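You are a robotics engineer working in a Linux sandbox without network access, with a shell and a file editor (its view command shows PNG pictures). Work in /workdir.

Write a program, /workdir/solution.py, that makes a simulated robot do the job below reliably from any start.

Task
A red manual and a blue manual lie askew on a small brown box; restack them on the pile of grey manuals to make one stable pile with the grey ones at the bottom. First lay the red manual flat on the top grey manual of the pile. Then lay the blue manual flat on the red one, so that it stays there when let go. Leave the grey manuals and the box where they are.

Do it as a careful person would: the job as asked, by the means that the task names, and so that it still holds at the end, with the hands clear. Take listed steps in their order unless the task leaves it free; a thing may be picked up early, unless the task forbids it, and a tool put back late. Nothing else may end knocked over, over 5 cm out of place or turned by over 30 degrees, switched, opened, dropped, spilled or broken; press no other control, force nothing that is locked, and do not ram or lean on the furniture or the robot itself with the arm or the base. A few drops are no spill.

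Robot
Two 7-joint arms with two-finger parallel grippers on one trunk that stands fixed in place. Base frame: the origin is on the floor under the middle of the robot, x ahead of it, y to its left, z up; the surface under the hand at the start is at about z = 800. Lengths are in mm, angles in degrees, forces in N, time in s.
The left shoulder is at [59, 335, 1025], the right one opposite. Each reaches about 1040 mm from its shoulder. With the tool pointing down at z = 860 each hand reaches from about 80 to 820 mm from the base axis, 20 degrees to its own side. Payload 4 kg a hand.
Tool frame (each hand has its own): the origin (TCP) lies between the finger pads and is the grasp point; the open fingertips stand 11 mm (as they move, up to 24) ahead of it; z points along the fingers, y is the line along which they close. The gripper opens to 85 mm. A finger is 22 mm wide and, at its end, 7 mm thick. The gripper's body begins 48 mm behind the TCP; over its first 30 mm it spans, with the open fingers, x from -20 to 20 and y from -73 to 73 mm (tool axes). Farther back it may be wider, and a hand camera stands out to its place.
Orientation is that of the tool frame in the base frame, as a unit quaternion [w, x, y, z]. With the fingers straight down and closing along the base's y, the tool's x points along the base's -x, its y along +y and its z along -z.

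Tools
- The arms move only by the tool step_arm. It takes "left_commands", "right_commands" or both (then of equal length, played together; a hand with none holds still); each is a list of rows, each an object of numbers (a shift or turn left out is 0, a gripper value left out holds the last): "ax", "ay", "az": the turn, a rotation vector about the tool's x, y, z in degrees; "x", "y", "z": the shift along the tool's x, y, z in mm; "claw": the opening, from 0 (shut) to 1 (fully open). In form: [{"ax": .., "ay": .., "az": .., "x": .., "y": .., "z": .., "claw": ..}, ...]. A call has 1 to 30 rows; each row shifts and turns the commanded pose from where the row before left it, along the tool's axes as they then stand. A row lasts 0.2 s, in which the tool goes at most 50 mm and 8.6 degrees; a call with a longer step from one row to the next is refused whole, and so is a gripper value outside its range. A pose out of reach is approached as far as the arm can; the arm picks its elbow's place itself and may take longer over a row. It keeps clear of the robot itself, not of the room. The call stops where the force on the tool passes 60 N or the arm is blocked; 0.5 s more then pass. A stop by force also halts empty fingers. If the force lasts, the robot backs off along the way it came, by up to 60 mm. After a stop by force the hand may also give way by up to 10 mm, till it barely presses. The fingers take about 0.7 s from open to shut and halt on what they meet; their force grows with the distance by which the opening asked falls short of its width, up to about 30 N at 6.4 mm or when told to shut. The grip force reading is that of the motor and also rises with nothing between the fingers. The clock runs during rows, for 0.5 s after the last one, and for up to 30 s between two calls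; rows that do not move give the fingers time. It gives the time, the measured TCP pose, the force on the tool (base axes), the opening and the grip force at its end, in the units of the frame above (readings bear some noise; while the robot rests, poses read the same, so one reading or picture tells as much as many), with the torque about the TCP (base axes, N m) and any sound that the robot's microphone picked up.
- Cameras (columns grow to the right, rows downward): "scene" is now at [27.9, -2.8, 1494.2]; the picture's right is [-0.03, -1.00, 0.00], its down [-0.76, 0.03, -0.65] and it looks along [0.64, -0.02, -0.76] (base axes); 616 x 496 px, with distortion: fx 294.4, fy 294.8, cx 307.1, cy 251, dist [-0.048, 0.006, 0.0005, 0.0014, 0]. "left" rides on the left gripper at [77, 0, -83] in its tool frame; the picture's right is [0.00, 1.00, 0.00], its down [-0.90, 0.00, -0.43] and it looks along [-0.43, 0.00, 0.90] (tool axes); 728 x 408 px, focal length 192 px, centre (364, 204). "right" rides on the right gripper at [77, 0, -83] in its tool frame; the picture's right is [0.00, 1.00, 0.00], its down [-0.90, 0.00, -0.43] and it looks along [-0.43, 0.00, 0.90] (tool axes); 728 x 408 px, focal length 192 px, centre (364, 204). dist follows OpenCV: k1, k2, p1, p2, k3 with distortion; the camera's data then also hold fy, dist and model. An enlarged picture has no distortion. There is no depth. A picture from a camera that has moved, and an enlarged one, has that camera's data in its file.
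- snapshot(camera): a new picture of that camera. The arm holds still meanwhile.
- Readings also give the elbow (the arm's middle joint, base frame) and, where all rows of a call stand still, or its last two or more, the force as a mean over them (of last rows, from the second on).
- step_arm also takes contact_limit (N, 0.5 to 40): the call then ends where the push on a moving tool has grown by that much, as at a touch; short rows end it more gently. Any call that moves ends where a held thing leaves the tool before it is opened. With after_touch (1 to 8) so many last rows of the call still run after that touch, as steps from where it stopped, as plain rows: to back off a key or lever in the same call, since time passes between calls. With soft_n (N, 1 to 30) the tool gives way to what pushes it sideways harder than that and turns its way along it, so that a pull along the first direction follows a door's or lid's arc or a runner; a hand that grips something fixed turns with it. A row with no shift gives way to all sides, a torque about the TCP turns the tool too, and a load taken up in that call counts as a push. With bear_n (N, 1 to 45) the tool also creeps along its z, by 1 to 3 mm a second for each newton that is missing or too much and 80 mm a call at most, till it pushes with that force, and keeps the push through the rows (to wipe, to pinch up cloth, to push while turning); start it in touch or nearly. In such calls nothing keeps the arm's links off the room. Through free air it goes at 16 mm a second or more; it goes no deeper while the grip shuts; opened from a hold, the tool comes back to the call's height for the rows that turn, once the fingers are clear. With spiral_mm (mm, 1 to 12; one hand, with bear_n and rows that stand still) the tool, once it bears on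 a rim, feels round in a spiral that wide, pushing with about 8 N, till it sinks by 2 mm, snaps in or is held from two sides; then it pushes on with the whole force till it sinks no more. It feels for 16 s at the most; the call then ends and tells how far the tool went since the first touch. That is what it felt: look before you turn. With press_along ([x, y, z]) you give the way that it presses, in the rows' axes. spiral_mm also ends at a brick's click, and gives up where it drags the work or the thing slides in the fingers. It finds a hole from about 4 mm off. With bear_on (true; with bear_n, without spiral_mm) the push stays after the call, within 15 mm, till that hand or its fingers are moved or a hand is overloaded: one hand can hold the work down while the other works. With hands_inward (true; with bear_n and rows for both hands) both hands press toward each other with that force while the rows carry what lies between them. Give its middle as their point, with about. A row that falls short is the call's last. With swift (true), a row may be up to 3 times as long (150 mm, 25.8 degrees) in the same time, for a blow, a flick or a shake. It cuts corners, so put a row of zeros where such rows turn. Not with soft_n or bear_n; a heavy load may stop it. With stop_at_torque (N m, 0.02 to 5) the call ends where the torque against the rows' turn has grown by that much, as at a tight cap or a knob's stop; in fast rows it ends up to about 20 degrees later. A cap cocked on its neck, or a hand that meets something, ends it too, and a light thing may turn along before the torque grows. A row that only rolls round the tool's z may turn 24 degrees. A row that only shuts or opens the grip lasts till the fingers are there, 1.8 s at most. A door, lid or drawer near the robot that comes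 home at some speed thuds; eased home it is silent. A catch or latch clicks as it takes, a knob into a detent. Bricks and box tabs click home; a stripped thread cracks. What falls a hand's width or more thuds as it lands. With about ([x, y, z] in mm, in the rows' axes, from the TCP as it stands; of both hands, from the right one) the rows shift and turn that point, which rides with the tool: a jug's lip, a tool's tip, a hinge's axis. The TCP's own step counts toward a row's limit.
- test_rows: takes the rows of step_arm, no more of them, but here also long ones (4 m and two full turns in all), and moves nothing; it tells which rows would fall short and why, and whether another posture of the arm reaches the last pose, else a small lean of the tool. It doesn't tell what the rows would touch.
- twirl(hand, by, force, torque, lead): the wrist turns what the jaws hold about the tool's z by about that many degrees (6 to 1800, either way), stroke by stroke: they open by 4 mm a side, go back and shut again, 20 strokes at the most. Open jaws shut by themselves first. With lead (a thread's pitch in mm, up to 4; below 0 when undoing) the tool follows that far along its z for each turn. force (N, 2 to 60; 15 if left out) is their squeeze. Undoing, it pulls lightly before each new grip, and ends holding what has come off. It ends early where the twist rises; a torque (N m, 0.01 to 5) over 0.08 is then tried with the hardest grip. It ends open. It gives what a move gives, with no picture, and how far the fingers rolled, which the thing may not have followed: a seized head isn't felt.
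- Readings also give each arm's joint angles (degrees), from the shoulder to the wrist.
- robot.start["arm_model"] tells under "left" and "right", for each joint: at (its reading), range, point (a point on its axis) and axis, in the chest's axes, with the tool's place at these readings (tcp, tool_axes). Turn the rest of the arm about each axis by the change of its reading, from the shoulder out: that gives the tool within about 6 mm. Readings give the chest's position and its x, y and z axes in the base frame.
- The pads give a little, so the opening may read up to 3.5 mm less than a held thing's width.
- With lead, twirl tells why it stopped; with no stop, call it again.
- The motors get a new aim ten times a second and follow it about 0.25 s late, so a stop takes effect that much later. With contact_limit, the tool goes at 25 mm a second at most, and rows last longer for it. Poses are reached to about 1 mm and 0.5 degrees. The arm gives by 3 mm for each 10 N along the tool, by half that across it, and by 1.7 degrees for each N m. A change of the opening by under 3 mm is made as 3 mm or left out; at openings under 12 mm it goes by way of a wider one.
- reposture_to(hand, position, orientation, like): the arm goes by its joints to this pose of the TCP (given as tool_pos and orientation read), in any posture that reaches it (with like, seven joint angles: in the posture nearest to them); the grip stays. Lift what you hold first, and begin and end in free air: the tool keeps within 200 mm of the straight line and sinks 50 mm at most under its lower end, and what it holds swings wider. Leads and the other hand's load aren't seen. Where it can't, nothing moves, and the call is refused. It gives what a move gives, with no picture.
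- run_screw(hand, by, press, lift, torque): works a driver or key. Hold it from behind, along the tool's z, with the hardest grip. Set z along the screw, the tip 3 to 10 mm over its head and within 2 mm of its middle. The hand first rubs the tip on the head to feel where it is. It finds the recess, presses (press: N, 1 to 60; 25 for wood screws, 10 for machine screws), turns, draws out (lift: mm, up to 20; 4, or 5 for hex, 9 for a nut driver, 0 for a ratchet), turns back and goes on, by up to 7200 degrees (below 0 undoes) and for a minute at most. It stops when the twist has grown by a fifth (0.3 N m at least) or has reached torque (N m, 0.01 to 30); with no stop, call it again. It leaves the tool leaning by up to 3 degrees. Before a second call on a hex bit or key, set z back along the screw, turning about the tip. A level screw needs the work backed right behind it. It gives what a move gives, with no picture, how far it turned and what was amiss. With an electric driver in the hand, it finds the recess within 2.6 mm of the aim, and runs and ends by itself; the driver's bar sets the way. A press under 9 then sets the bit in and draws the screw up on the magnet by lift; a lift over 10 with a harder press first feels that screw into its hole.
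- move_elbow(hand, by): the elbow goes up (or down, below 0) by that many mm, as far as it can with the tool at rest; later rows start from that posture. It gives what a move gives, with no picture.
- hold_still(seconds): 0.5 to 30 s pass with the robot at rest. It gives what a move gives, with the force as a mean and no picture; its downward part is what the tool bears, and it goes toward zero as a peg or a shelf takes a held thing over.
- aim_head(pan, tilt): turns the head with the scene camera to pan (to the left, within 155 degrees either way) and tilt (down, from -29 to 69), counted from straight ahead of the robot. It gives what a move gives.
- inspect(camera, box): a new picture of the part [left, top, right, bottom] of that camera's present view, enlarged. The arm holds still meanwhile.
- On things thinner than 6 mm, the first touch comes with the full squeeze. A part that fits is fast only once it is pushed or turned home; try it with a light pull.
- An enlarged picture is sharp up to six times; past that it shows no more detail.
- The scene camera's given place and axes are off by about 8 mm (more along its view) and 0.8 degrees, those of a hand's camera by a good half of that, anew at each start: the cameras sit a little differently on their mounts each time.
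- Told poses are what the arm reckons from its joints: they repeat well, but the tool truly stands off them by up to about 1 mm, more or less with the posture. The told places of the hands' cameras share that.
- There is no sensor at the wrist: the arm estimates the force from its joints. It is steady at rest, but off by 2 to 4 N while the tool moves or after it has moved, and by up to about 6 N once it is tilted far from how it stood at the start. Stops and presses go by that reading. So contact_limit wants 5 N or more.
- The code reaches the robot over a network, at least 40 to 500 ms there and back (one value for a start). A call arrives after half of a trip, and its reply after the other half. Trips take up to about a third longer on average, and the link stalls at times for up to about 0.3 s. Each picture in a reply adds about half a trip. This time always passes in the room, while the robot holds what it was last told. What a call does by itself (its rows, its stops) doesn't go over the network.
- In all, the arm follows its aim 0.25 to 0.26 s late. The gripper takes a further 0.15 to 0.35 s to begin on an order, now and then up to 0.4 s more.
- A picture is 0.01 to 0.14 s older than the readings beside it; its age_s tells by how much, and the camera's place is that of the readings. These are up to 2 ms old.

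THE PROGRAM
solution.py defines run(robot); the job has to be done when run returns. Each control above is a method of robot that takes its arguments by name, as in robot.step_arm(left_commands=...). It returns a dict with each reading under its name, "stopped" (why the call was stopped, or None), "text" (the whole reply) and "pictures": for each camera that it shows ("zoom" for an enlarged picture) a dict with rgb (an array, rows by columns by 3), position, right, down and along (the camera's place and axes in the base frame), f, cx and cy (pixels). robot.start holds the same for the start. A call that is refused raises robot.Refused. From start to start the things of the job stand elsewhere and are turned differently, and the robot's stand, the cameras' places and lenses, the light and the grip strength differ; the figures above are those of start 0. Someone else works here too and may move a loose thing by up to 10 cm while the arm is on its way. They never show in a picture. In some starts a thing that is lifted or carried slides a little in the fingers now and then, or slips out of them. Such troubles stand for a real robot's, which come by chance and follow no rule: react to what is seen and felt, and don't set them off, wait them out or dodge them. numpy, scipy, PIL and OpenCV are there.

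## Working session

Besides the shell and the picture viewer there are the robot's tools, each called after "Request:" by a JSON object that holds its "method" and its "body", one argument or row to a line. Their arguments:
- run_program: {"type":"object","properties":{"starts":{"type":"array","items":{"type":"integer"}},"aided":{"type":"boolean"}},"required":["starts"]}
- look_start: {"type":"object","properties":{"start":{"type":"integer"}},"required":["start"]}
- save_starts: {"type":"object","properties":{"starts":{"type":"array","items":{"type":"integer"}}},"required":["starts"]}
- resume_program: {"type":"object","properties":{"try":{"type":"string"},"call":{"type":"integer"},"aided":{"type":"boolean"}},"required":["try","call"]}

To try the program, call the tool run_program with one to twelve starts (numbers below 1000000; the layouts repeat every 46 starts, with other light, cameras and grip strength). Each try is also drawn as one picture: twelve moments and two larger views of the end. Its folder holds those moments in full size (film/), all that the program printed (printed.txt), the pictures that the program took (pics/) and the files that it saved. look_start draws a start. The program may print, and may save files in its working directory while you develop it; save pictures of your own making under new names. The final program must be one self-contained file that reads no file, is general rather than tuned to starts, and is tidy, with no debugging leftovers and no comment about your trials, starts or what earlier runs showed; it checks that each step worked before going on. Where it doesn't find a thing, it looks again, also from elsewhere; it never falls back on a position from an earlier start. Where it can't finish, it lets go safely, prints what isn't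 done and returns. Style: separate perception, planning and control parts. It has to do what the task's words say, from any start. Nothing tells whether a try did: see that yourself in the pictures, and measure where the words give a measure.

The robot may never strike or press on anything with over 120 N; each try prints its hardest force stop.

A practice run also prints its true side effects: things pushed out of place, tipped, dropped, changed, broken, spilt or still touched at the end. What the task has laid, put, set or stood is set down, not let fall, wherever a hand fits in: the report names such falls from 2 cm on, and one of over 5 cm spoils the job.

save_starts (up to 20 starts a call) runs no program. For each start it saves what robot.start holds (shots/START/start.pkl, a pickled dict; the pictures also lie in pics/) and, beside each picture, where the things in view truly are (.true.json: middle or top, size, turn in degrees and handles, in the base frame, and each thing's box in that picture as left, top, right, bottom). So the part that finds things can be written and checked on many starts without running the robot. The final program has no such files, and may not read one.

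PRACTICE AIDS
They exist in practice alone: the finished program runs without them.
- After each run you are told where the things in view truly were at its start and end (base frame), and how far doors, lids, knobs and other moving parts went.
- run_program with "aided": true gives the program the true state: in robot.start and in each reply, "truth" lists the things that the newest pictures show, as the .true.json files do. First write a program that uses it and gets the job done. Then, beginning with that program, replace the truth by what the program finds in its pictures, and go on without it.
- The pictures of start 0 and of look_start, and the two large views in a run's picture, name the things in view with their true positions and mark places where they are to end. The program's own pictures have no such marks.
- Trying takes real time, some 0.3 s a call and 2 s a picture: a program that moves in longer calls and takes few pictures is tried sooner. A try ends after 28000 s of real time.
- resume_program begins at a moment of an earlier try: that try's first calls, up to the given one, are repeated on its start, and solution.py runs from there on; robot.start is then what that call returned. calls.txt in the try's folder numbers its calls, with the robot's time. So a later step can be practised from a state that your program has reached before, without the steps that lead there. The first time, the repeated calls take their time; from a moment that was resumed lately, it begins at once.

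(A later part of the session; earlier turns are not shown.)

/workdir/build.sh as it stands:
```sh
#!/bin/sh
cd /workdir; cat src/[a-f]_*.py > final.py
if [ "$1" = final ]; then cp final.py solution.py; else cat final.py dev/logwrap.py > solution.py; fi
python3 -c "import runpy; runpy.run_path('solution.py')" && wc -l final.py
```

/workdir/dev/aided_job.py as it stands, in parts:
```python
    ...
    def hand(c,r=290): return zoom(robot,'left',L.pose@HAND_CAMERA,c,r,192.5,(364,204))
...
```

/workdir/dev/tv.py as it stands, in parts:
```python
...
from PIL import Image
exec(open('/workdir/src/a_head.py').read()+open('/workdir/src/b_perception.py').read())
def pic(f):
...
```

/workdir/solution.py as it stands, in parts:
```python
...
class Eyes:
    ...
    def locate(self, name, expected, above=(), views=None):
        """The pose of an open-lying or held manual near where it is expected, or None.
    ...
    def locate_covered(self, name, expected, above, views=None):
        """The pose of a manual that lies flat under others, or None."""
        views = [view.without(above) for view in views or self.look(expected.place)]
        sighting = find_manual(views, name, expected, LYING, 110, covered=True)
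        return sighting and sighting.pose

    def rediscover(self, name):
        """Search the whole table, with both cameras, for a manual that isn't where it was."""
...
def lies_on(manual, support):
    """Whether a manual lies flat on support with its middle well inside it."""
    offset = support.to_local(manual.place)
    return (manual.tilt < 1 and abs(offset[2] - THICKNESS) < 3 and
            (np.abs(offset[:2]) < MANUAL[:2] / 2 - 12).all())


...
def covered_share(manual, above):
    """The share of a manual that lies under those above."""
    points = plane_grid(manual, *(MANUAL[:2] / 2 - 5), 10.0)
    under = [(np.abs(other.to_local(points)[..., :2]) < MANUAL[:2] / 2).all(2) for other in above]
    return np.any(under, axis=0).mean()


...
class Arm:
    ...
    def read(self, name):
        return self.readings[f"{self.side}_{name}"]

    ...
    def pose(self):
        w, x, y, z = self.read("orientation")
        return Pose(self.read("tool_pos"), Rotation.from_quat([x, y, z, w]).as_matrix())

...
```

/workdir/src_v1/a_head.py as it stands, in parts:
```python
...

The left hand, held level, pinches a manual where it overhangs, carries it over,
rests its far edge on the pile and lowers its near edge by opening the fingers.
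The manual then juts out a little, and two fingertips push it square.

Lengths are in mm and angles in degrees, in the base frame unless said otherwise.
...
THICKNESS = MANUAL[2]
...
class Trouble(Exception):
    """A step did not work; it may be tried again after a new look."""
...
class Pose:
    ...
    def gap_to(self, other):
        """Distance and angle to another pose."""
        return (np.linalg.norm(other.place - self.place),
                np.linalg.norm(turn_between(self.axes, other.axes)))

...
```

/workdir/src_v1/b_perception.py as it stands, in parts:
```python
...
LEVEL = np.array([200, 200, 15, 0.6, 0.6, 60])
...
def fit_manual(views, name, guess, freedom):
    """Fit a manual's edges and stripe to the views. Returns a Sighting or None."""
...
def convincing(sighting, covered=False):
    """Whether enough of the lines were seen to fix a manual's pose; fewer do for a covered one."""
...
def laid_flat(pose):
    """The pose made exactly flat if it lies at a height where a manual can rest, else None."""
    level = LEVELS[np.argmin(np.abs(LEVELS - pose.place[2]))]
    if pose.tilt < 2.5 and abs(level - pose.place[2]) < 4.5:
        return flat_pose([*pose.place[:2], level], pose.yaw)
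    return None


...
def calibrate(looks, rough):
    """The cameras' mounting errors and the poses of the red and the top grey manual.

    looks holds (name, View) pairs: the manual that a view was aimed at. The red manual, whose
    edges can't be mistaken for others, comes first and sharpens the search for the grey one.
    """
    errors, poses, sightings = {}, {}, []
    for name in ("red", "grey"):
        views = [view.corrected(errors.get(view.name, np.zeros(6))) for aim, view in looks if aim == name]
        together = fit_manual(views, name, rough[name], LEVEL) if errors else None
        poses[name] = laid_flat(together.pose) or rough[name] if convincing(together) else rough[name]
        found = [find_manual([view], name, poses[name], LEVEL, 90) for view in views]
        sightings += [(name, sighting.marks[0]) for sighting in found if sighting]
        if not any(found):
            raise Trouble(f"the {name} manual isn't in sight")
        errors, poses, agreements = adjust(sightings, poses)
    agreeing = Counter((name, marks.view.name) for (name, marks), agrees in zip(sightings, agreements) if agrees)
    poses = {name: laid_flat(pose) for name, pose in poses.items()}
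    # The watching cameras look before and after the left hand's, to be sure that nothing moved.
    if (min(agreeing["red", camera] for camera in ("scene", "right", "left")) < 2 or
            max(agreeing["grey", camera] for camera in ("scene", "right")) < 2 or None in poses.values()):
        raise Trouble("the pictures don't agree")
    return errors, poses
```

```bash
cd /workdir && cat src/d_planning.py
```

```text
# ================================================================ planning

Block = namedtuple("Block", "pose size")
# The manual once let go and as its far edge first touches; the opening that lowers its near
# edge; and the tool, dipped so that the lower finger is free of it.
Setdown = namedtuple("Setdown", "resting touching opening dipped")
Push = namedtuple("Push", "start end outcome")
# The tool's pose in the manual's frame, the leverage after a slide, and where the manual is to lie.
Pinch = namedtuple("Pinch", "hold leverage goal")

PILE_SPREAD = np.array([15.0, 10.0, 0.0])   # how far each grey manual may jut out below the next
FULL_OPENING = 85.0
APPROACH_OPENING = 44.0
STAND_OFF = 65.0        # the hand comes in and draws out over this length
LIFT = 22.0             # a manual is first lifted by this much
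HOVER_Z = 1050.0        # height at which the empty hand travels
PAD_WIDTH, PAD_LENGTH = 22.0, 37.5
SLIDE = 12.0            # a hold has to stand a slide of this length
SAFE_LEVERAGE = 3.3     # what even a weak grip bears


def tool_axes(direction, pitch=0.0):
    """Fingers along direction, sloping down by pitch, one above the other; camera to the left."""
    slope = np.radians(pitch)
    along = turn(direction * UP) @ [np.cos(slope), 0, -np.sin(slope)]
    left = turn(direction * UP) @ [0, 1, 0]
    return np.column_stack([left, np.cross(along, left), along])


def finger_swing(opening):
    """The angle (rad) of the fingers' links, and how far the tips stand ahead of the TCP."""
    link, rest = np.hypot(37, 44), np.arctan2(37, 44)
    angle = np.arcsin((opening / 2 - 5.7) / link)
    return rest - angle, link * np.cos(angle) - 33


def rod(start, end, radius, widths):
    """Balls (x, y, z, radius) along a link that runs between two (y, z) places."""
    count = int(np.hypot(*np.subtract(end, start)) / max(radius, 5)) + 2
    return [(x, y, z, radius) for y, z in np.linspace(start, end, count) for x in widths]


BODY = np.array(rod((0, -88), (0, -150), 39, [0]) + rod((0, -165), (0, -320), 47, [0]) +
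                rod((-22, -56), (22, -56), 8, [-12, 0, 12]) +           # palm
                rod((-10, -88), (10, -88), 19, [-43]) +                 # plug
                rod((0, -92), (0, -98), 22, [60, 86]) +                 # hand camera
                rod((-34, -152), (34, -152), 17, [50, 66]))             # wrist camera


def hand_balls(opening):
    """The hand at this opening, as balls in the tool's frame."""
    swing, tip = finger_swing(opening)
    face = opening / 2
    knuckle = (30.6 + 31.5 * np.cos(swing) + 6.1 * np.sin(swing),
               -83.1 + 31.5 * np.sin(swing) - 6.1 * np.cos(swing))
    finger = np.array(
        rod((face, tip), (face, tip - PAD_LENGTH), 0, [-11, -5.5, 0, 5.5, 11]) +
        rod((face + 7.5, tip), (face + 7.5, tip - PAD_LENGTH), 0, [-11, -5.5, 0, 5.5, 11]) +
        rod((face + 14, tip - 5), (face + 14, tip - 40), 0, [-7, 0, 7]) +
        rod((face + 7.5, tip - 44.5), (13.2, -77), 6, [-13.5, 0, 13.5]) +
        rod((face + 25.5, tip - 51), knuckle, 6, [-8, 8]))
    return np.vstack([finger, finger * [1, -1, 1, 1], BODY])


def manual_balls():
    """Points around a manual's lower and upper rim, as balls in its frame."""
    rim = np.vstack([np.linspace(a, b, 24) for a, b in zip(LINE_FROM[:4], LINE_TO[:4])])
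    return np.column_stack([np.vstack([rim, rim * [1, 1, -1]]), np.zeros(2 * len(rim))])


def room(balls, poses, blocks):
    """The least gap between the balls, at any of the poses, and the blocks."""
    points = np.vstack([pose.to_world(balls[:, :3]) for pose in poses])
    radii = np.tile(balls[:, 3], len(poses))
    least = np.inf
    for block in blocks:
        beyond = np.abs(block.pose.to_local(points)) - block.size / 2
        gaps = np.linalg.norm(np.maximum(beyond, 0), axis=1) + np.minimum(beyond.max(1), 0)
        least = min(least, (gaps - radii).min())
    return least


TABLE = Block(Pose([0, 0, TABLE_Z - 500]), np.array([9000, 9000, 1000.0]))


def pile_blocks(top):
    """The top grey manual and those under it, which may lie a little askew."""
    layers = max(1, round((top.place[2] + THICKNESS / 2 - TABLE_Z) / THICKNESS))
    return [Block(top.shifted(-layer * THICKNESS * UP), MANUAL + 2 * layer * PILE_SPREAD)
            for layer in range(layers)]


def box_block(manual):
    """The box that carries this manual."""
    return Block(manual.shifted(-(BOX[2] + THICKNESS) / 2 * UP), BOX + [4, 4, 0])


class ArmModel:
    """The joints of one arm, in the base frame."""

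    def __init__(self, start, side):
        model = start["arm_model"][side]
        chest = Pose(start["chest position"], np.transpose(start["chest axes"]))
        self.at = np.array(model["at"])
        self.low, self.high = np.transpose(model["range"])
        self.points = chest.to_world(model["point"])
        self.axes = unit(np.array(model["axis"]) @ chest.axes.T)
        self.tool = chest @ Pose(model["tcp"], np.transpose(model["tool_axes"]))
        self.shoulder, elbow, wrist = self.points[[1, 3, 5]]
        self.upper_arm, self.forearm, self.hand = np.linalg.norm(
            [elbow - self.shoulder, wrist - elbow, self.tool.place - wrist], axis=1)

    def forward(self, joints):
        """The tool's pose and the elbow's place at these joint angles."""
        moved = [Pose(np.zeros(3))]
        for point, axes in zip(self.points, turn(self.axes * (joints - self.at)[:, None])):
            moved.append(moved[-1] @ Pose(point - axes @ point, axes))
        return moved[-1] @ self.tool, moved[3].to_world(self.points[3])

    def strain(self, places, directions):
        """How hard it is to put the TCP at places, pointing along directions, with the
        elbow up: 0 is easy, 1 or more is at the end of the arm's or the wrist's range."""
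        line = places - self.hand * directions - self.shoulder
        span = np.linalg.norm(line, axis=-1, keepdims=True)
        ahead = (self.upper_arm ** 2 - self.forearm ** 2 + span ** 2) / (2 * span)
        rise = np.sqrt(np.maximum(self.upper_arm ** 2 - ahead ** 2, 0))
        line = line / span
        forearm = unit((span - ahead) * line - rise * unit(UP - line * line[..., 2:]))
        bend = np.degrees(np.arccos(np.clip((forearm * directions).sum(-1), -1, 1)))
        span = span[..., 0]
        return np.max([(span - (self.upper_arm + self.forearm - 110)) / 90, (370 - span) / 80,
                       (bend - 92) / 19, (32 - bend) / 22, 0 * span], axis=0)

    def strain_at(self, *poses):
        return self.strain(np.array([pose.place for pose in poses]),
                           np.array([pose.axes[:, 2] for pose in poses])).max()

    def posture(self, pose):
        """Joint angles for this pose with the elbow up; the wrist bends backward if it can."""
        line = pose.place - self.hand * pose.axes[:, 2] - self.shoulder
        sense = np.sign(self.axes[0, 2])        # the two arms mirror each other
        sideways = sense * np.clip(1.3 * wrap(heading(pose.axes[:, 2]) - heading(line)), -100, 100)

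        def residuals(joints):
            tool, _ = self.forward(joints)
            return np.concatenate([tool.place - pose.place, 5 * turn_between(tool.axes, pose.axes),
                                   [0.05 * joints[2]]])

        options = []
        for wrist, easy_twist in (([sideways, -80], 135), ([-sideways / 2, 60], 60)):
            for roll in (-80, 80):
                seed = [np.clip(sense * heading(line), -170, 170), 40, 0, 95, *wrist, roll]
                fit = least_squares(residuals, seed, bounds=(self.low + 3, self.high - 3), max_nfev=40)
                if fit.x[5] * wrist[1] > 0 and fit.x[1] > -40:
                    options.append((30 * fit.cost ** 0.5 + max(0, abs(fit.x[4]) - easy_twist) +
                                    max(0, abs(fit.x[6]) - 160) + (wrist[1] > 0), fit.x.tolist()))
        return min(options)[1] if options else list(map(float, seed))


def leverage(places, directions):
    """How many times a manual's weight the pads must press with, to keep it level in a hold.
    The weight prises them apart about the ends of the chord that points at its middle."""
    middles = places + (finger_swing(THICKNESS)[1] - PAD_LENGTH / 2) * directions
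    offsets = np.arange(-22, 22.5, 1.0)[:, None] * unit(middles)[:, None]
    chord = middles[:, None] + offsets
    on_pad = ((np.abs((offsets * directions[:, None]).sum(2)) <= PAD_LENGTH / 2) &
              (np.abs(np.cross(offsets, directions[:, None])[..., 2]) <= PAD_WIDTH / 2) &
              (np.abs(chord[..., :2]) <= MANUAL[:2] / 2).all(2))
    arm = np.where(on_pad, np.linalg.norm(chord, axis=2), np.inf).min(1)
    return arm / np.maximum(on_pad.sum(1), 1)


def pinch_candidates():
    """Places and directions, in a manual's frame, for pinching it by its faces."""
    tip = finger_swing(THICKNESS)[1]
    places, directions = [], []
    for start, end in zip(LINE_FROM[:4] * [1, 1, 0], LINE_TO[:4] * [1, 1, 0]):
        inward = heading(np.cross(UP, end - start))
        length = np.linalg.norm(end - start)
        for along in np.concatenate([[0, 4, 8], np.linspace(14, length - 14, 15), length - [8, 4, 0]]):
            for slant in np.arange(-42, 43, 6.0):
                direction = turn((inward + slant) * UP)[:, 0]
                for depth in np.arange(24, 55, 3.0):
                    places.append(start + unit(end - start) * along + (depth - tip) * direction)
                    directions.append(direction)
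    return np.array(places), np.array(directions)


def squared_on(support, yaw):
    """The pose of a manual lying square on support, turned the way nearest to yaw."""
    return flat_pose(support.place + THICKNESS * UP, yaw + wrap(support.yaw - yaw, 180))


def lies_on(manual, support):
    """Whether a manual lies flat on support with its middle well inside it."""
    offset = support.to_local(manual.place)
    return (manual.tilt < 1 and abs(offset[2] - THICKNESS) < 3 and
            (np.abs(offset[:2]) < MANUAL[:2] / 2 - 12).all())


def misfit(manual, support):
    """How far a manual is from lying square on support: mm aside and degrees askew."""
    return squared_on(support, manual.yaw).gap_to(manual)


def covered_share(manual, above):
    """The share of a manual that lies under those above."""
    points = plane_grid(manual, *(MANUAL[:2] / 2 - 5), 10.0)
    under = [(np.abs(other.to_local(points)[..., :2]) < MANUAL[:2] / 2).all(2) for other in above]
    return np.any(under, axis=0).mean()


def hover_over(tool):
    """Where the hand waits above a pose, tipped forward a little."""
    pitch = max(10.0, -np.degrees(np.arcsin(tool.axes[2, 2])))
    return Pose([*tool.place[:2], HOVER_Z - 20], tool_axes(heading(tool.axes[:, 2]), pitch))


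def drawn_back(tool, length=STAND_OFF):
    return tool.shifted(-length * unit(tool.axes[:, 2] * [1, 1, 0]))


def plan_dip(tool, opening, resting):
    """Tip the opened hand forward about its lower pad and sink it, till the finger is free of
    the resting manual. Of the ways to tip it, the one that keeps farthest off the table."""
    pivot = np.array([0, -opening / 2, finger_swing(opening)[1] - 22])
    balls = hand_balls(opening)
    lower = balls[balls[:, 1] < 0]
    poses = []
    for pitch in (8, 11, 14, 17):
        dipped = Pose(tool.to_world(pivot), tool_axes(heading(tool.axes[:, 2]), pitch)) @ Pose(-pivot)
        places = resting.to_local(dipped.to_world(lower[:, :3]))
        under = (np.abs(places[:, :2]) < MANUAL[:2] / 2 + 2 + lower[:, 3:] / 2).all(1)
        highest = np.max(places[under, 2] + lower[under, 3], initial=-THICKNESS)
        poses.append(dipped.shifted((-THICKNESS / 2 - 3.5 - highest) * UP))
    return max(poses, key=lambda pose: room(lower, [pose], [TABLE]))


def plan_release(hold, resting, outward):
    """How to let go of a manual, held at hold, whose near edge faces outward in its own frame.
    It is sloped so that the knuckles stay off the table. Returns a Setdown or None."""
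    length = MANUAL @ np.abs(outward)
    hinge = -length / 2 * outward - THICKNESS / 2 * UP
    for rise in range(20, 49, 4):
        opening = min(THICKNESS + 2 * (rise + 2), FULL_OPENING)
        slope = np.degrees(np.arcsin(rise / length))
        tool = resting @ Pose(hinge, turn(slope * np.cross(outward, UP))) @ Pose(-hinge) @ hold
        # The opening fingers draw the manual back with them.
        tool = drawn_back(tool, finger_swing(opening)[1] - finger_swing(THICKNESS)[1])
        if room(hand_balls(opening), [tool], [TABLE]) > 3:
            return Setdown(resting, tool @ hold.inverse(), opening, plan_dip(tool, opening, resting))
    return None


def plan_setdown(model, hold, goal, blocks, reserve=False):
    """How to let go of a manual so that it lies flat as near to goal as the lower finger allows.
    With reserve, the plan leaves room for the manual to shift in the fingers."""
    least_support, most_strain, spare = (42, 0.9, 2.5) if reserve else (30, 1.0, 0.0)
    shut, rim = hand_balls(THICKNESS), manual_balls()
    others = [block for block in blocks if block.pose.place[2] > goal.place[2] - THICKNESS / 2]
    for axis in (1, 0):
        outward = np.sign(hold.place[axis]) * np.eye(3)[axis]
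        release = MANUAL[axis] / 2 - abs(hold.place[axis]) < 50 and plan_release(hold, goal, outward)
        if not release:
            continue
        opened = hand_balls(release.opening)
        if room(opened, [release.dipped], [TABLE]) < spare:
            continue
        for overhang in np.arange(25, MANUAL[axis] / 2 - least_support, 5.0):
            resting, touching, dipped = (pose.shifted(overhang * goal.axes @ outward)
                                         for pose in (goal, release.touching, release.dipped))
            tool = touching @ hold
            way_out = [tool] + [drawn_back(dipped, length) for length in (0, 15, 30, 50)]
            if (model.strain_at(tool, drawn_back(tool, 50)) < most_strain and
                    room(shut, [tool], blocks) > 4 and room(opened, way_out, blocks) > 4 and
                    room(rim, [touching], others) > 3 + spare):
                return Setdown(resting, touching, release.opening, dipped)
    return None


def plan_swing(model, hold, start, end, blocks):
    """Poses that take a held manual from start, at its height or higher, to above end. The way
    bows outward where the arm would fold up too far. Returns them and their cost, or None."""
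    shares = np.linspace(0, 1, 25)
    straight = [start.toward(flat_pose([*end.place[:2], start.place[2]], end.yaw), share)
                for share in shares]
    outward = unit(((straight[12] @ hold).place - model.shoulder) * [1, 1, 0])
    ways = []
    for bow in range(0, 181, 30):
        path = [pose.shifted(bow * np.sin(np.pi * share) * outward)
                for pose, share in zip(straight, shares)]
        strain = model.strain_at(*[pose @ hold for pose in path])
        if strain < 1:
            ways += [(strain + bow / 500 + rise / 60, rise, path) for rise in range(0, 141, 20)]
    hand, rim = hand_balls(THICKNESS), manual_balls()
    for cost, rise, path in sorted(ways, key=lambda way: way[0]):
        path = [pose.shifted(rise * UP) for pose in path]
        if room(rim, path, blocks) > 12 and room(hand, [pose @ hold for pose in path[2:]], blocks) > 8:
            return path, cost
    return None


def plan_pinch(model, manual, support, blocks, failed):
    """The best hold on a manual that can be taken here and let go on support; holds near the
    failed ones are less welcome. Returns a Pinch or None."""
    places, directions = pinch_candidates()
    levers = leverage(places + SLIDE * unit(places), directions)
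    here = model.strain(manual.to_world(places), directions @ manual.axes.T)
    here = np.maximum(here, model.strain(manual.to_world(places - STAND_OFF * directions),
                                         directions @ manual.axes.T))
    doubt = sum(np.linalg.norm(places - hold.place, axis=1) < 20 for hold in failed) * 0.6
    options = []
    for flip in (0, 180):
        goal = squared_on(support, support.yaw + flip)
        there = model.strain(goal.to_world(places - 60 * directions) + 25 * UP,
                             directions @ goal.axes.T)
        swing = abs(wrap(goal.yaw - manual.yaw))
        cost = 1.5 * levers + 1.5 * (here ** 2 + there ** 2) + swing / 180 + doubt
        usable = np.flatnonzero((here < 1) & (there < 1) & (levers < 8))
        options += [(cost[index], index, goal) for index in usable]
    options.sort(key=lambda option: option[0])
    shut, opened = hand_balls(THICKNESS), hand_balls(APPROACH_OPENING)
    best, best_cost = None, np.inf
    for cost, index, goal in options:
        if cost >= best_cost:
            break
        hold = Pose(places[index], tool_axes(heading(directions[index])))
        tool = manual @ hold
        back = drawn_back(tool)
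        way_in = [tool, tool.toward(back, 0.3), tool.toward(back, 0.6), back, back.shifted(50 * UP)]
        if (room(shut, [tool], blocks) < 5 or room(BODY, [tool], [Block(manual, MANUAL)]) < 10 or
                room(opened, way_in, blocks + [TABLE]) < 7):
            continue
        setdown = plan_setdown(model, hold, goal, blocks, reserve=True)
        swing = setdown and plan_swing(model, hold, manual.shifted(LIFT * UP), setdown.resting, blocks)
        if swing:
            cost += max(0.0, goal.gap_to(setdown.resting)[0] - 50) / 100 + swing[1]
            if cost < best_cost:
                best, best_cost = Pinch(hold, levers[index], goal), cost
    return best


def plan_draw_out(manual, pinch, under):
    """Where to draw a manual that overhangs the one under it too little for a safe hold;
    None if there is no need, or if it would lie too far off the middle there."""
    drawn = drawn_back(manual @ pinch.hold, 35) @ pinch.hold.inverse()
    if pinch.leverage > SAFE_LEVERAGE and lies_on(drawn, under) and misfit(drawn, under)[0] < 60:
        return drawn
    return None


def plan_descent(setdown, height, blocks):
    """Poses of the carried manual from this height over the pile down to just above it."""
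    rim = manual_balls()
    others = [block for block in blocks if block.pose.place[2] > setdown.resting.place[2]]
    above = setdown.touching.shifted(10 * UP)
    sides = [np.zeros(3)] + [length * side * setdown.resting.axes[:, 0]
                             for length in (15, 30, 45) for side in (1, -1)]
    for side in sides:
        high = flat_pose([*(setdown.resting.place + side)[:2], height], setdown.resting.yaw)
        low = above.shifted(side)
        if room(rim, [high.toward(low, share) for share in np.linspace(0, 1, 12)], others) > 10:
            break
    return [high, low, above]


def plan_push(model, manual, goal, blocks):
    """One stroke of the shut fingertips on a flat manual's edge that brings it toward goal."""
    offset = manual.to_local(goal.place) * [1, 1, 0]
    twist = np.radians(wrap(goal.yaw - manual.yaw, 180))
    gyration = (MANUAL[:2] ** 2).sum() / 12 * 0.9
    balls = hand_balls(0.0)
    tips = balls[balls[:, 2] > 15, :3]
    best, best_cost = None, np.linalg.norm([*offset[:2], 100 * twist]) - 2
    for axis in (0, 1):
        inward = np.sign(offset[axis]) * np.eye(3)[axis]
        across = np.cross(UP, inward)
        ahead = offset @ inward
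        if ahead < 3:
            continue
        # The tips hold on the edge within a cone; a line of push off the middle turns the manual.
        shift = ahead * inward + np.clip(offset @ across, -0.4 * ahead, 0.4 * ahead) * across
        edge = -MANUAL[axis] / 2 * inward
        spot = (np.cross(edge, shift)[2] - gyration * twist) / ahead
        limit = MANUAL[1 - axis] / 2 - 30
        contact = edge + np.clip(spot, -limit, limit) * across
        turned = np.cross(contact, shift)[2] / gyration
        after = manual.stepped([*shift, 0, 0, np.degrees(turned)])
        left_over = np.linalg.norm([*(offset - shift)[:2], 100 * (twist - turned)])
        normal = manual.axes @ inward
        for pitch, height in ((30, 5), (45, 3), (60, 1.5), (75, 0)):
            for slant in sorted(range(-75, 76, 15), key=abs):
                axes = tool_axes(heading(normal) + slant, pitch)
                lead = tips @ axes.T @ normal
                foremost = axes @ tips[lead > lead.max() - 0.5].mean(0)
                touch, end = (Pose(pose.to_world(contact + height * UP) - foremost, axes)
                              for pose in (manual, after))
                start = touch.shifted(-16 * normal)
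                strain = model.strain_at(start, end)
                cost = left_over + 2 * strain ** 2 + abs(slant) / 60 + (pitch - 30) / 30
                if (strain < 1 and cost < best_cost and
                        room(balls, [start.shifted(60 * UP), start, touch, end], blocks + [TABLE]) > 2):
                    best, best_cost = Push(start, end, after), cost
    return best


def plan_viewpoint(model, target, side, pitch, roll, distance=300.0):
    """A pose from which the hand's camera looks down at target, past the fingers. The hand
    points about side degrees left of the arm; roll turns the camera over the top."""
    bearing = heading(target - model.shoulder)
    poses = []
    for swerve in (0, -12, 12, -24, 24):
        axes = tool_axes(bearing + side + swerve, pitch) @ turn(roll * UP)
        sight = axes @ HAND_CAMERA.axes @ turn([12, 0, 0])[:, 2]
        poses.append(Pose(target - distance * sight - axes @ HAND_CAMERA.place, axes))
    return min(poses, key=model.strain_at)


def plan_lookout(box, pile):
    """A pose for the right hand whose camera overlooks the box and the pile from the side
    that the working arm leaves free."""
    ahead = unit((pile - box) * [1, 1, 0])
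    eye = box * [1, 1, 0] - 130 * ahead + 130 * np.cross(ahead, UP) + (TABLE_Z + 520) * UP
    axes = tool_axes(heading((box + pile) / 2 - eye), 48) @ turn(90 * UP)
    return Pose(eye - axes @ HAND_CAMERA.place, axes)
```

```bash
cd /workdir && cat src/f_job.py
```

```text
# ================================================================ the job

LEFT_ASIDE = Pose([480, 560, 1060], tool_axes(-15, 25) @ turn(90 * UP))
RIGHT_ASIDE = Pose([300, -480, 1200], tool_axes(-35, 90) @ turn(-90 * UP))
# Looks by the left hand's camera: at what, and the side, pitch, roll and distance of the hand.
VIEWPOINTS = (("grey", -30, 35, 90, 340), ("red", -40, 30, 0, 300),
              ("red", 0, 45, 180, 300), ("red", -30, 35, 90, 300))
START_LEVELS = {"red": BOX_LEVELS[1], "grey": TABLE_LEVELS[2]}
ROUNDS = 10             # steps, failed or not, that are spent on one manual
MOST_PUSHES = 3

# The manual in the fingers, the tool's pose in its frame, and where it was taken from.
Load = namedtuple("Load", "name hold origin")


class Job:
    def __init__(self, robot):
        readings = dict(robot.start)
        self.arm, self.lookout = Arm(robot, "left", readings), Arm(robot, "right", readings)
        self.eyes = Eyes(robot, {"left": self.arm, "right": self.lookout})
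        self.poses = {}         # of the red, the blue and the top grey manual
        self.boxes = []         # where the box under the blue manual may stand
        self.handled = set()
        self.failed_holds = {"red": [], "blue": []}
        self.load = None

    # ---------------------------------------------------------------- knowing where things are

    def survey(self):
        """Find the manuals, post the right hand as a lookout and calibrate the cameras."""
        self.lookout.move(RIGHT_ASIDE, speed=200, spin=35)
        for _ in range(3):
            try:
                self.arm.travel(LEFT_ASIDE)
                self.calibrate_cameras({name: self.discover(name, level)
                                        for name, level in START_LEVELS.items()})
                return
            except Trouble as trouble:
                print(f"Surveying again: {trouble}")
        raise Impasse("the manuals could not be surveyed")

    def discover(self, name, level):
        pose = self.eyes.discover(name, level)
        if pose is None:
            self.lookout.travel(RIGHT_ASIDE)
            self.arm.move(LEFT_ASIDE.shifted([-60, 60, 60]))
            raise Trouble(f"the {name} manual isn't in sight")
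        return pose

    def calibrate_cameras(self, rough):
        def look(camera, name):
            return name, self.eyes.close_up(camera, rough[name].place, CLOSE_RADIUS + 30)

        self.lookout.travel(plan_lookout(rough["red"].place, rough["grey"].place))
        looks = [look(camera, name) for camera in Eyes.WATCHING for name in rough]
        for name, *style in VIEWPOINTS:
            self.arm.move(plan_viewpoint(self.arm.model, rough[name].place, *style), speed=200)
            looks.append(look("left", name))
        self.arm.move(LEFT_ASIDE, speed=200)
        looks += [look(camera, name) for camera in Eyes.WATCHING for name in rough]
        self.eyes.mount_errors, poses = calibrate(looks, rough)
        self.poses = dict(poses, blue=poses["red"].shifted(-THICKNESS * UP))

    def update(self, name, views=None):
        """Look at a manual that isn't in the hand. Returns how far it is from where it was."""
        old = self.poses[name]
        above = [pose for pose in self.poses.values() if pose.place[2] > old.place[2] + THICKNESS / 2]
        covered = covered_share(old, above)
        if covered < 0.1:
            new = self.eyes.locate(name, old, above, views) or self.eyes.rediscover(name)
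            new = new and (laid_flat(new) or new)
        elif name == "blue":
            new = self.eyes.locate_covered(name, old, above, views) or self.boxes and old
        else:
            # In the pile, other edges pass for a covered manual's: only a large shift is believed.
            new = covered < 0.85 and self.eyes.locate_covered(name, old, above, views)
            new = new if new and new.gap_to(old)[0] > 25 else old
        if not new:
            raise Trouble(f"the {name} manual isn't in sight")
        self.poses[name] = new
        shift = np.linalg.norm(new.to_world(cover_corners()) - old.to_world(cover_corners()), axis=1).max()
        if name == "blue" and name not in self.handled and (shift > 8 or not self.boxes):
            self.boxes.append(box_block(new))
        return shift

    def observe(self):
        """Bring the poses of all manuals up to date, from the top down."""
        views = None
        for name in sorted(self.poses, key=lambda name: -self.poses[name].place[2]):
            place = self.poses[name].place
            if views is None or np.linalg.norm(place - middle) > 70:
                views, middle = self.eyes.look(place, CLOSE_RADIUS + 20), place
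            self.update(name, views)

    def confirm(self, name):
        if self.update(name) > 4:
            raise Trouble(f"the {name} manual has moved")

    def blocks(self, without):
        """What the hand and the manual that it handles must keep clear of."""
        return (pile_blocks(self.poses["grey"]) + self.boxes +
                [Block(self.poses[name], MANUAL) for name in ("red", "blue") if name != without])

    # ---------------------------------------------------------------- the steps

    def stack(self, name, below):
        """Make one manual lie flat and square on another."""
        pushes = 0
        for _ in range(ROUNDS):
            try:
                self.observe()
                manual, support = self.poses[name], self.poses[below]
                if not lies_on(manual, support):
                    self.transfer(name, below)
                    continue
                aside, askew = misfit(manual, support)
                push = (aside > 4.5 or askew > 2) and pushes < MOST_PUSHES and plan_push(
                    self.arm.model, manual, squared_on(support, manual.yaw), self.blocks(name))
                if not push:
                    return
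                pushes += 1
                self.push(name, push)
            except Trouble as trouble:
                print(f"Starting over with the {name} manual: {trouble}")
                self.stand_clear()
        raise Impasse(f"the {name} manual could not be laid on the {below} one")

    def transfer(self, name, below):
        """Carry a manual to the pile, or first draw it out for a better hold."""
        manual = self.poses[name]
        pinch = plan_pinch(self.arm.model, manual, self.poses[below], self.blocks(name),
                           self.failed_holds[name])
        if pinch is None:
            raise Impasse(f"there is no way to take the {name} manual where it lies")
        self.pinch(name, pinch.hold)
        drawn = plan_draw_out(self.poses[name], pinch, self.poses["blue"])
        if drawn:
            self.draw_out(drawn)
        else:
            self.set_down(self.carry(below, pinch.goal.yaw))

    def pinch(self, name, hold):
        waiting = drawn_back(self.poses[name] @ hold)
        way = [waiting]
        if not self.arm.is_near(waiting, 45, 25):
            self.arm.travel(hover_over(waiting))
            self.confirm(name)
            way.insert(0, waiting.shifted(50 * UP))
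        self.arm.open_to(APPROACH_OPENING)
        self.arm.move(*way)
        self.confirm(name)
        self.arm.creep((self.poses[name] @ hold).shifted(UP))
        self.handled.add(name)
        self.arm.open_to(0)
        self.load = Load(name, hold, self.poses[name])
        if not self.arm.holds_one_manual:
            raise Trouble(f"the fingers shut to {self.arm.opening:.0f} mm")

    def draw_out(self, drawn):
        _, hold, origin = self.load
        self.carry_through([origin.shifted(5 * UP), drawn.shifted(5 * UP), drawn], speed=40)
        self.load = None
        self.arm.open_to(APPROACH_OPENING)
        self.arm.move(drawn_back(drawn @ hold), speed=60)

    def carry_through(self, poses, **pace):
        self.arm.move(*[pose @ self.load.hold for pose in poses], **pace)
        self.poses[self.load.name] = poses[-1]
        if not self.arm.holds_one_manual:
            raise Trouble("it slipped out of the fingers")

    def review_load(self, below, yaw):
        """See how the manual sits in the fingers and where it is to go; plan its setdown anew."""
        name, hold, _ = self.load
        expected = self.arm.pose @ hold.inverse()
        views = self.eyes.look(expected.place, CLOSE_RADIUS + 30)
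        manual = self.eyes.locate(name, expected, views=views)
        if manual is None:
            raise Trouble("it can't be seen in the fingers")
        hold = manual.inverse() @ self.arm.pose
        if abs(hold.axes[2, 1]) > np.cos(np.radians(3)):        # a slight droop goes as it lands
            hold = Pose(hold.place * [1, 1, 0], tool_axes(heading(hold.axes[:, 2])))
        self.load = self.load._replace(hold=hold)
        self.poses[name] = manual
        near = np.linalg.norm((self.poses[below].place - manual.place)[:2]) < 90
        self.update(below, views if near else None)
        self.poses[name] = self.arm.pose @ hold.inverse()
        for askew in (0, 8, -8, 16, -16, 28, -28):
            goal = squared_on(self.poses[below], yaw).stepped([0, 0, 0, 0, 0, askew])
            setdown = plan_setdown(self.arm.model, hold, goal, self.blocks(name))
            if setdown:
                return setdown
        raise Trouble("it can't be let go as it is held")

    def carry(self, below, yaw):
        """Bring the held manual to just above its place. Returns the Setdown."""
        name = self.load.name
        self.carry_through([self.load.origin.shifted(LIFT * UP)], speed=50)
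        for share in (0.5, 1.0):
            setdown = self.review_load(below, yaw)
            swing = plan_swing(self.arm.model, self.load.hold, self.poses[name], setdown.resting,
                               self.blocks(name))
            if swing is None:
                raise Trouble("the way to the pile isn't free")
            self.carry_through(swing[0][:int(np.ceil(share * len(swing[0])))], speed=120, spin=25)
            self.arm.raise_elbow()
        height = self.poses[name].place[2]
        for _ in range(4):
            setdown = self.review_load(below, yaw)
            descent = plan_descent(setdown, height, self.blocks(name))
            distance, angle = self.poses[name].gap_to(descent[-1])
            if distance < 15 and angle < 5:
                self.carry_through(descent[-1:], speed=40, spin=10)
                return setdown
            self.carry_through(descent, speed=60, spin=12)
        raise Trouble("it keeps shifting")

    def set_down(self, setdown):
        name, hold, _ = self.load
        self.arm.creep(setdown.touching @ hold)
        self.load, self.poses[name] = None, setdown.resting
        self.arm.open_to(setdown.opening, stages=3)
        for deeper in (0, 3, 6):
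            dipped = setdown.dipped.shifted(-deeper * UP)
            self.arm.creep(dipped)
            self.update(name)
            self.arm.creep(drawn_back(dipped, 18))
            if self.update(name) < 6:
                break
        self.arm.move(drawn_back(dipped, 55), speed=60)
        self.arm.move(self.arm.pose.shifted(70 * UP))

    def push(self, name, push):
        above = push.start.shifted(45 * UP)
        if not self.arm.is_near(above, 90, 35):
            self.arm.travel(hover_over(push.start))
        self.arm.open_to(0)
        self.arm.move(above)
        self.confirm(name)
        self.arm.creep(push.start)
        self.arm.creep(push.end)
        self.poses[name] = push.outcome
        self.arm.move(drawn_back(push.end, 12), drawn_back(push.end, 25).shifted(55 * UP), speed=80)

    def put_back(self):
        """Return the held manual to where it was taken from."""
        name, hold, origin = self.load
        manual = self.arm.pose @ hold.inverse()
        high = manual.shifted(max(0.0, origin.place[2] + LIFT - manual.place[2]) * UP)
        swing = plan_swing(self.arm.model, hold, high, origin, self.blocks(name))
        path = swing[0] if swing else [high.shifted(60 * UP), origin.shifted((60 + LIFT) * UP)]
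        self.carry_through([high, *path, origin.shifted(LIFT * UP)], speed=100, spin=25)
        self.arm.creep(origin @ hold)
        self.poses[name] = origin

    def stand_clear(self):
        """Let go of what is held where it is borne, and take the hand out of the way."""
        if self.load:
            self.failed_holds[self.load.name].append(self.load.hold)
        try:
            if self.load and self.arm.holds_one_manual:
                self.put_back()
        except Trouble as trouble:
            print(f"Setting it down where it is: {trouble}")
            with suppress(Trouble):
                self.arm.creep(self.arm.pose.shifted((TABLE_Z + 50 - self.arm.pose.place[2]) * UP))
        self.load = None
        if self.arm.pose.place[2] < HOVER_Z - 80:
            with suppress(Trouble):
                if 5 < self.arm.opening < APPROACH_OPENING - 5:
                    self.arm.open_to(APPROACH_OPENING)
                self.arm.creep(drawn_back(self.arm.pose))
        with suppress(Trouble):
            self.arm.travel(LEFT_ASIDE)

    def finish(self):
        """Take the hand away and see that the pile stays as it was laid."""
        self.arm.travel(LEFT_ASIDE)
        self.observe()
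        return lies_on(self.poses["blue"], self.poses["red"]) and lies_on(self.poses["red"],
                                                                          self.poses["grey"])


def run(robot):
    job = Job(robot)
    undone = ["lay the red manual on the grey pile", "lay the blue manual on the red one"]
    try:
        job.survey()
        job.stack("red", below="grey")
        undone.pop(0)
        for _ in range(2):
            job.stack("blue", below="red")
            if job.finish():
                print("Done: the red manual lies on the grey pile and the blue one on the red.")
                return
        raise Impasse("the pile didn't stay as it was laid")
    except (Trouble, Impasse) as trouble:
        job.stand_clear()
        print(f"Not done: {'; '.join(undone)} ({trouble}).")
```

```bash
cd /workdir && cp -r src src_v2 && python3 - <<'EOF'
import re
def sub(path, old, new):
    s = open(path).read()
    assert s.count(old) == 1, (path, old, s.count(old))
    open(path, "w").write(s.replace(old, new))

sub("src/a_head.py", '''The left hand, held level, pinches a manual where it overhangs, carries it over,
rests its far edge on the pile and lowers its near edge by opening the fingers.
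The manual then juts out a little, and two fingertips push it square.
''', '''The head's camera and the right hand's camera watch the work from two sides; both are first
calibrated against the left hand's camera. The left hand, held level, pinches a manual where it
overhangs (drawing it out first if that is too little), carries it over, rests its far edge on
the pile and lowers its near edge by opening the fingers. The manual then juts out a little,
and the fingertips push it square. The manuals are looked at anew before and after each step.
''')

sub("src/b_perception.py", '''        together = fit_manual(views, name, rough[name], LEVEL) if errors else None
        poses[name] = laid_flat(together.pose) or rough[name] if convincing(together) else rough[name]
''', '''        poses[name] = rough[name]
        together = fit_manual(views, name, rough[name], LEVEL) if errors else None
        if convincing(together):
            poses[name] = laid_flat(together.pose) or rough[name]
''')
sub("src/b_perception.py", '''    agreeing = Counter((name, marks.view.name) for (name, marks), agrees in zip(sightings, agreements) if agrees)
''', '''    agreeing = Counter((name, marks.view.name)
                       for (name, marks), agrees in zip(sightings, agreements) if agrees)
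''')

sub("src/f_job.py", '''    def update(self, name, views=None):
        """Look at a manual that isn't in the hand. Returns how far it is from where it was."""
        old = self.poses[name]
        above = [pose for pose in self.poses.values() if pose.place[2] > old.place[2] + THICKNESS / 2]
        covered = covered_share(old, above)
        if covered < 0.1:
            new = self.eyes.locate(name, old, above, views) or self.eyes.rediscover(name)
            new = new and (laid_flat(new) or new)
        elif name == "blue":
            new = self.eyes.locate_covered(name, old, above, views) or self.boxes and old
        else:
            # In the pile, other edges pass for a covered manual's: only a large shift is believed.
            new = covered < 0.85 and self.eyes.locate_covered(name, old, above, views)
            new = new if new and new.gap_to(old)[0] > 25 else old
        if not new:
            raise Trouble(f"the {name} manual isn't in sight")
''', '''    def sight(self, name, views):
        """Where a manual that isn't in the hand lies now, or None. One that others hide is
        taken to lie where it was last seen."""
        old = self.poses[name]
        above = [pose for pose in self.poses.values() if pose.place[2] > old.place[2] + THICKNESS / 2]
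        covered = covered_share(old, above)
        if covered < 0.1:
            new = self.eyes.locate(name, old, above, views) or self.eyes.rediscover(name)
            if new:
                return laid_flat(new) or new
            if not self.load:
                return None
        if covered > 0.85 and name != "blue":
            return old
        new = self.eyes.locate_covered(name, old, above, views)
        if name == "blue":
            return new or (old if self.boxes else None)
        # In the pile, other edges pass for a covered manual's: only a large shift is believed.
        return new if new and new.gap_to(old)[0] > 25 else old

    def update(self, name, views=None):
        """Look at a manual that isn't in the hand. Returns how far it is from where it was."""
        old, new = self.poses[name], self.sight(name, views)
        if new is None:
            raise Trouble(f"the {name} manual isn't in sight")
''')
sub("src/f_job.py", '''        views = None
        for name in sorted(self.poses, key=lambda name: -self.poses[name].place[2]):
''', '''        views = middle = None
        for name in sorted(self.poses, key=lambda name: -self.poses[name].place[2]):
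''')
sub("src/f_job.py", '''        return lies_on(self.poses["blue"], self.poses["red"]) and lies_on(self.poses["red"],
                                                                          self.poses["grey"])
''', '''        grey, red, blue = (self.poses[name] for name in ("grey", "red", "blue"))
        return lies_on(red, grey) and lies_on(blue, red)
''')
EOF
./build.sh final; python3 -m pyflakes solution.py 2>&1 | head; python3 -m pycodestyle --max-line-length=110 solution.py 2>&1 | head
python3 - <<'EOF'
import ast, re, collections
src = open('/workdir/solution.py').read()
tree = ast.parse(src)
words = collections.Counter(re.findall(r"[A-Za-z_]\w*", src))
defs = set()
for n in ast.walk(tree):
    if isinstance(n, (ast.FunctionDef, ast.ClassDef)): defs.add(n.name)
    if isinstance(n, ast.Name) and isinstance(n.ctx, ast.Store): defs.add(n.id)
    if isinstance(n, ast.Attribute) and isinstance(n.ctx, ast.Store): defs.add(n.attr)
    if isinstance(n, (ast.Import, ast.ImportFrom)):
        for a in n.names: defs.add(a.asname or a.name)
    if isinstance(n, ast.arg): defs.add(n.arg)
print("used once:", sorted(d for d in defs if words[d] < 2))
L = src.split("\n")
print("max len", max(map(len, L)), [(i+1, len(l)) for i, l in enumerate(L) if len(l) > 105])
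for i, l in enumerate(L):
    if l.startswith("# ====="): print(i+1, [x for x in L[i-4:i+2]])
EOF
```

```text
1375 final.py
python3.13: No module named pyflakes
python3.13: No module named pycodestyle
used once: ['__matmul__', 'run']
max len 107 [(276, 106), (310, 107), (442, 106), (457, 106), (1157, 107)]
36 ['class Impasse(Exception):', '    """The job cannot go on."""', '', '', '# ================================================================ geometry', '']
112 ['    """The corners of a manual\'s upper face in its own frame, in order around it."""', '    return np.array([[-1, -1, 1], [1, -1, 1], [1, 1, 1], [-1, 1, 1]]) * size / 2', '', '', '# ================================================================ perception', '']
545 ['                    return sighting.pose', '        return None', '', '', '# ================================================================ planning', '']
972 ['    axes = tool_axes(heading((box + pile) / 2 - eye), 48) @ turn(90 * UP)', '    return Pose(eye - axes @ HAND_CAMERA.place, axes)', '', '', '# ================================================================ control', '']
1068 ['        widths = np.linspace(self.opening, opening, stages + 1)[1:]', '        self.play([{"claw": float(np.clip(width / FULL_OPENING, 0, 1))} for width in widths])', '', '', '# ================================================================ the job', '']
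```

```bash
cd /workdir && ./build.sh && cat dev/logwrap.py | head -80
```

```text
1375 final.py


# ---- development only: logs every call
import json as _json
class _Logged:
    def __init__(s, robot):
        s._r = robot; s.start = robot.start; s.Refused = robot.Refused; s.log = open('log.jsonl', 'w'); s.txt = open('brief.txt', 'w'); s.truth = robot.start.get('truth'); s.n = 0
        import pickle; pickle.dump(dict(robot.start), open('start.pkl', 'wb'))
    def __getattr__(s, name):
        f = getattr(s._r, name)
        def call(**kw):
            try: r = f(**kw); s.n += 1
            except s.Refused as e:
                s.log.write(_json.dumps(dict(call=name, n=s.n, refused=str(e))) + '\n'); s.txt.write(f'REFUSED {name} {e}\n'); print('  REFUSED', s.n, name, e); raise
            if r.get('pictures') and 'truth' in r: s.truth = r['truth']
            rec = {k: v for k, v in r.items() if k not in ('pictures', 'text', 'arm_model')}
            rec.update(call=name, n=s.n, kw={k: (len(v) if k.endswith('commands') else v) for k, v in kw.items()}, pic={c: {k: v for k, v in p.items() if k != 'rgb'} for c, p in (r.get('pictures') or {}).items()}, text=r['text'][:300])
            s.log.write(_json.dumps(rec, default=lambda a: np.asarray(a).tolist()) + '\n'); s.log.flush()
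            if 'left_tool_pos' in r:
                h = 'right' if kw.get('hand') == 'right' or 'right_commands' in kw else 'left'
                extra = [l for l in r['text'].split('\n') if not l.startswith(('left', 'right', 'clock', 'chest', 'head'))]
                line = f"#{s.n} {name[:6]} {h[0]} t{r['clock']} p{[round(a) for a in r[h+'_tool_pos']]} F{[round(a) for a in r[h+'_force']]} w{r[h+'_gripper_width']}/{r[h+'_gripper_force']} q{[round(a) for a in r[h+'_joint angles']]} e{round(r[h+'_elbow'][2])}".replace(', ', ',') + f" {r['stopped'] or ''} {extra or ''}"
                if r['stopped'] or extra: print(' ', line)
            else:
                line = f"#{s.n} {name[:6]} {kw.get('camera')} " + ' '.join(f"{t['centre']}{t['yaw']}/{t['tilt']}".replace('.0', '').replace(' ', '') for t in r.get('truth', []) if t['name'] == 'lab manual' and not (805 < t['centre'][2] < 820 and t['yaw'] in (42, 35)))
            s.txt.write(line + '\n'); s.txt.flush()
            return r
        return call
_run = run
def run(robot):
    np.set_printoptions(suppress=True, precision=1, linewidth=200)
    _run(_Logged(robot))
def _fmt(p): return 'None' if p is None else f"[{p.place[0]:.1f},{p.place[1]:.1f},{p.place[2]:.1f}]{p.yaw:.1f}/{p.tilt:.1f}"
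def _trace(cls, name):
    f = getattr(cls, name)
    def g(self, *a, **k):
        log = (self.robot if hasattr(self, 'robot') else self.arm.robot)
        if cls is Job: log.txt.write(f"== {name} {[x for x in a if isinstance(x, str)]}\n")
        r = f(self, *a, **k)
        if cls is Eyes:
            note = ''
            if r is not None and log.truth:
                ms = [t for t in log.truth if t['name'] == 'lab manual']
                t = min(ms, key=lambda t: np.linalg.norm((t['centre'] - r.place) * [1, 1, 3]))
                e = np.r_[r.place - t['centre'], wrap(r.yaw - t['yaw'], 180)]
                note = f' err {e}'
                if name != 'discover' and np.abs(e).max() > 4: print('  BIG ERROR', log.n, name, a[0], e)
            if r is None and name != 'locate_covered': print('  NONE', log.n, name, a[0])
            log.txt.write(f"   -> {name} {a[0]} {_fmt(r)}{note}\n")
        return r
    setattr(cls, name, g)
for _n in ('discover', 'locate', 'locate_covered', 'rediscover'): _trace(Eyes, _n)
for _n in ('pinch', 'draw_out', 'carry', 'set_down', 'push', 'stand_clear', 'finish'): _trace(Job, _n)
```

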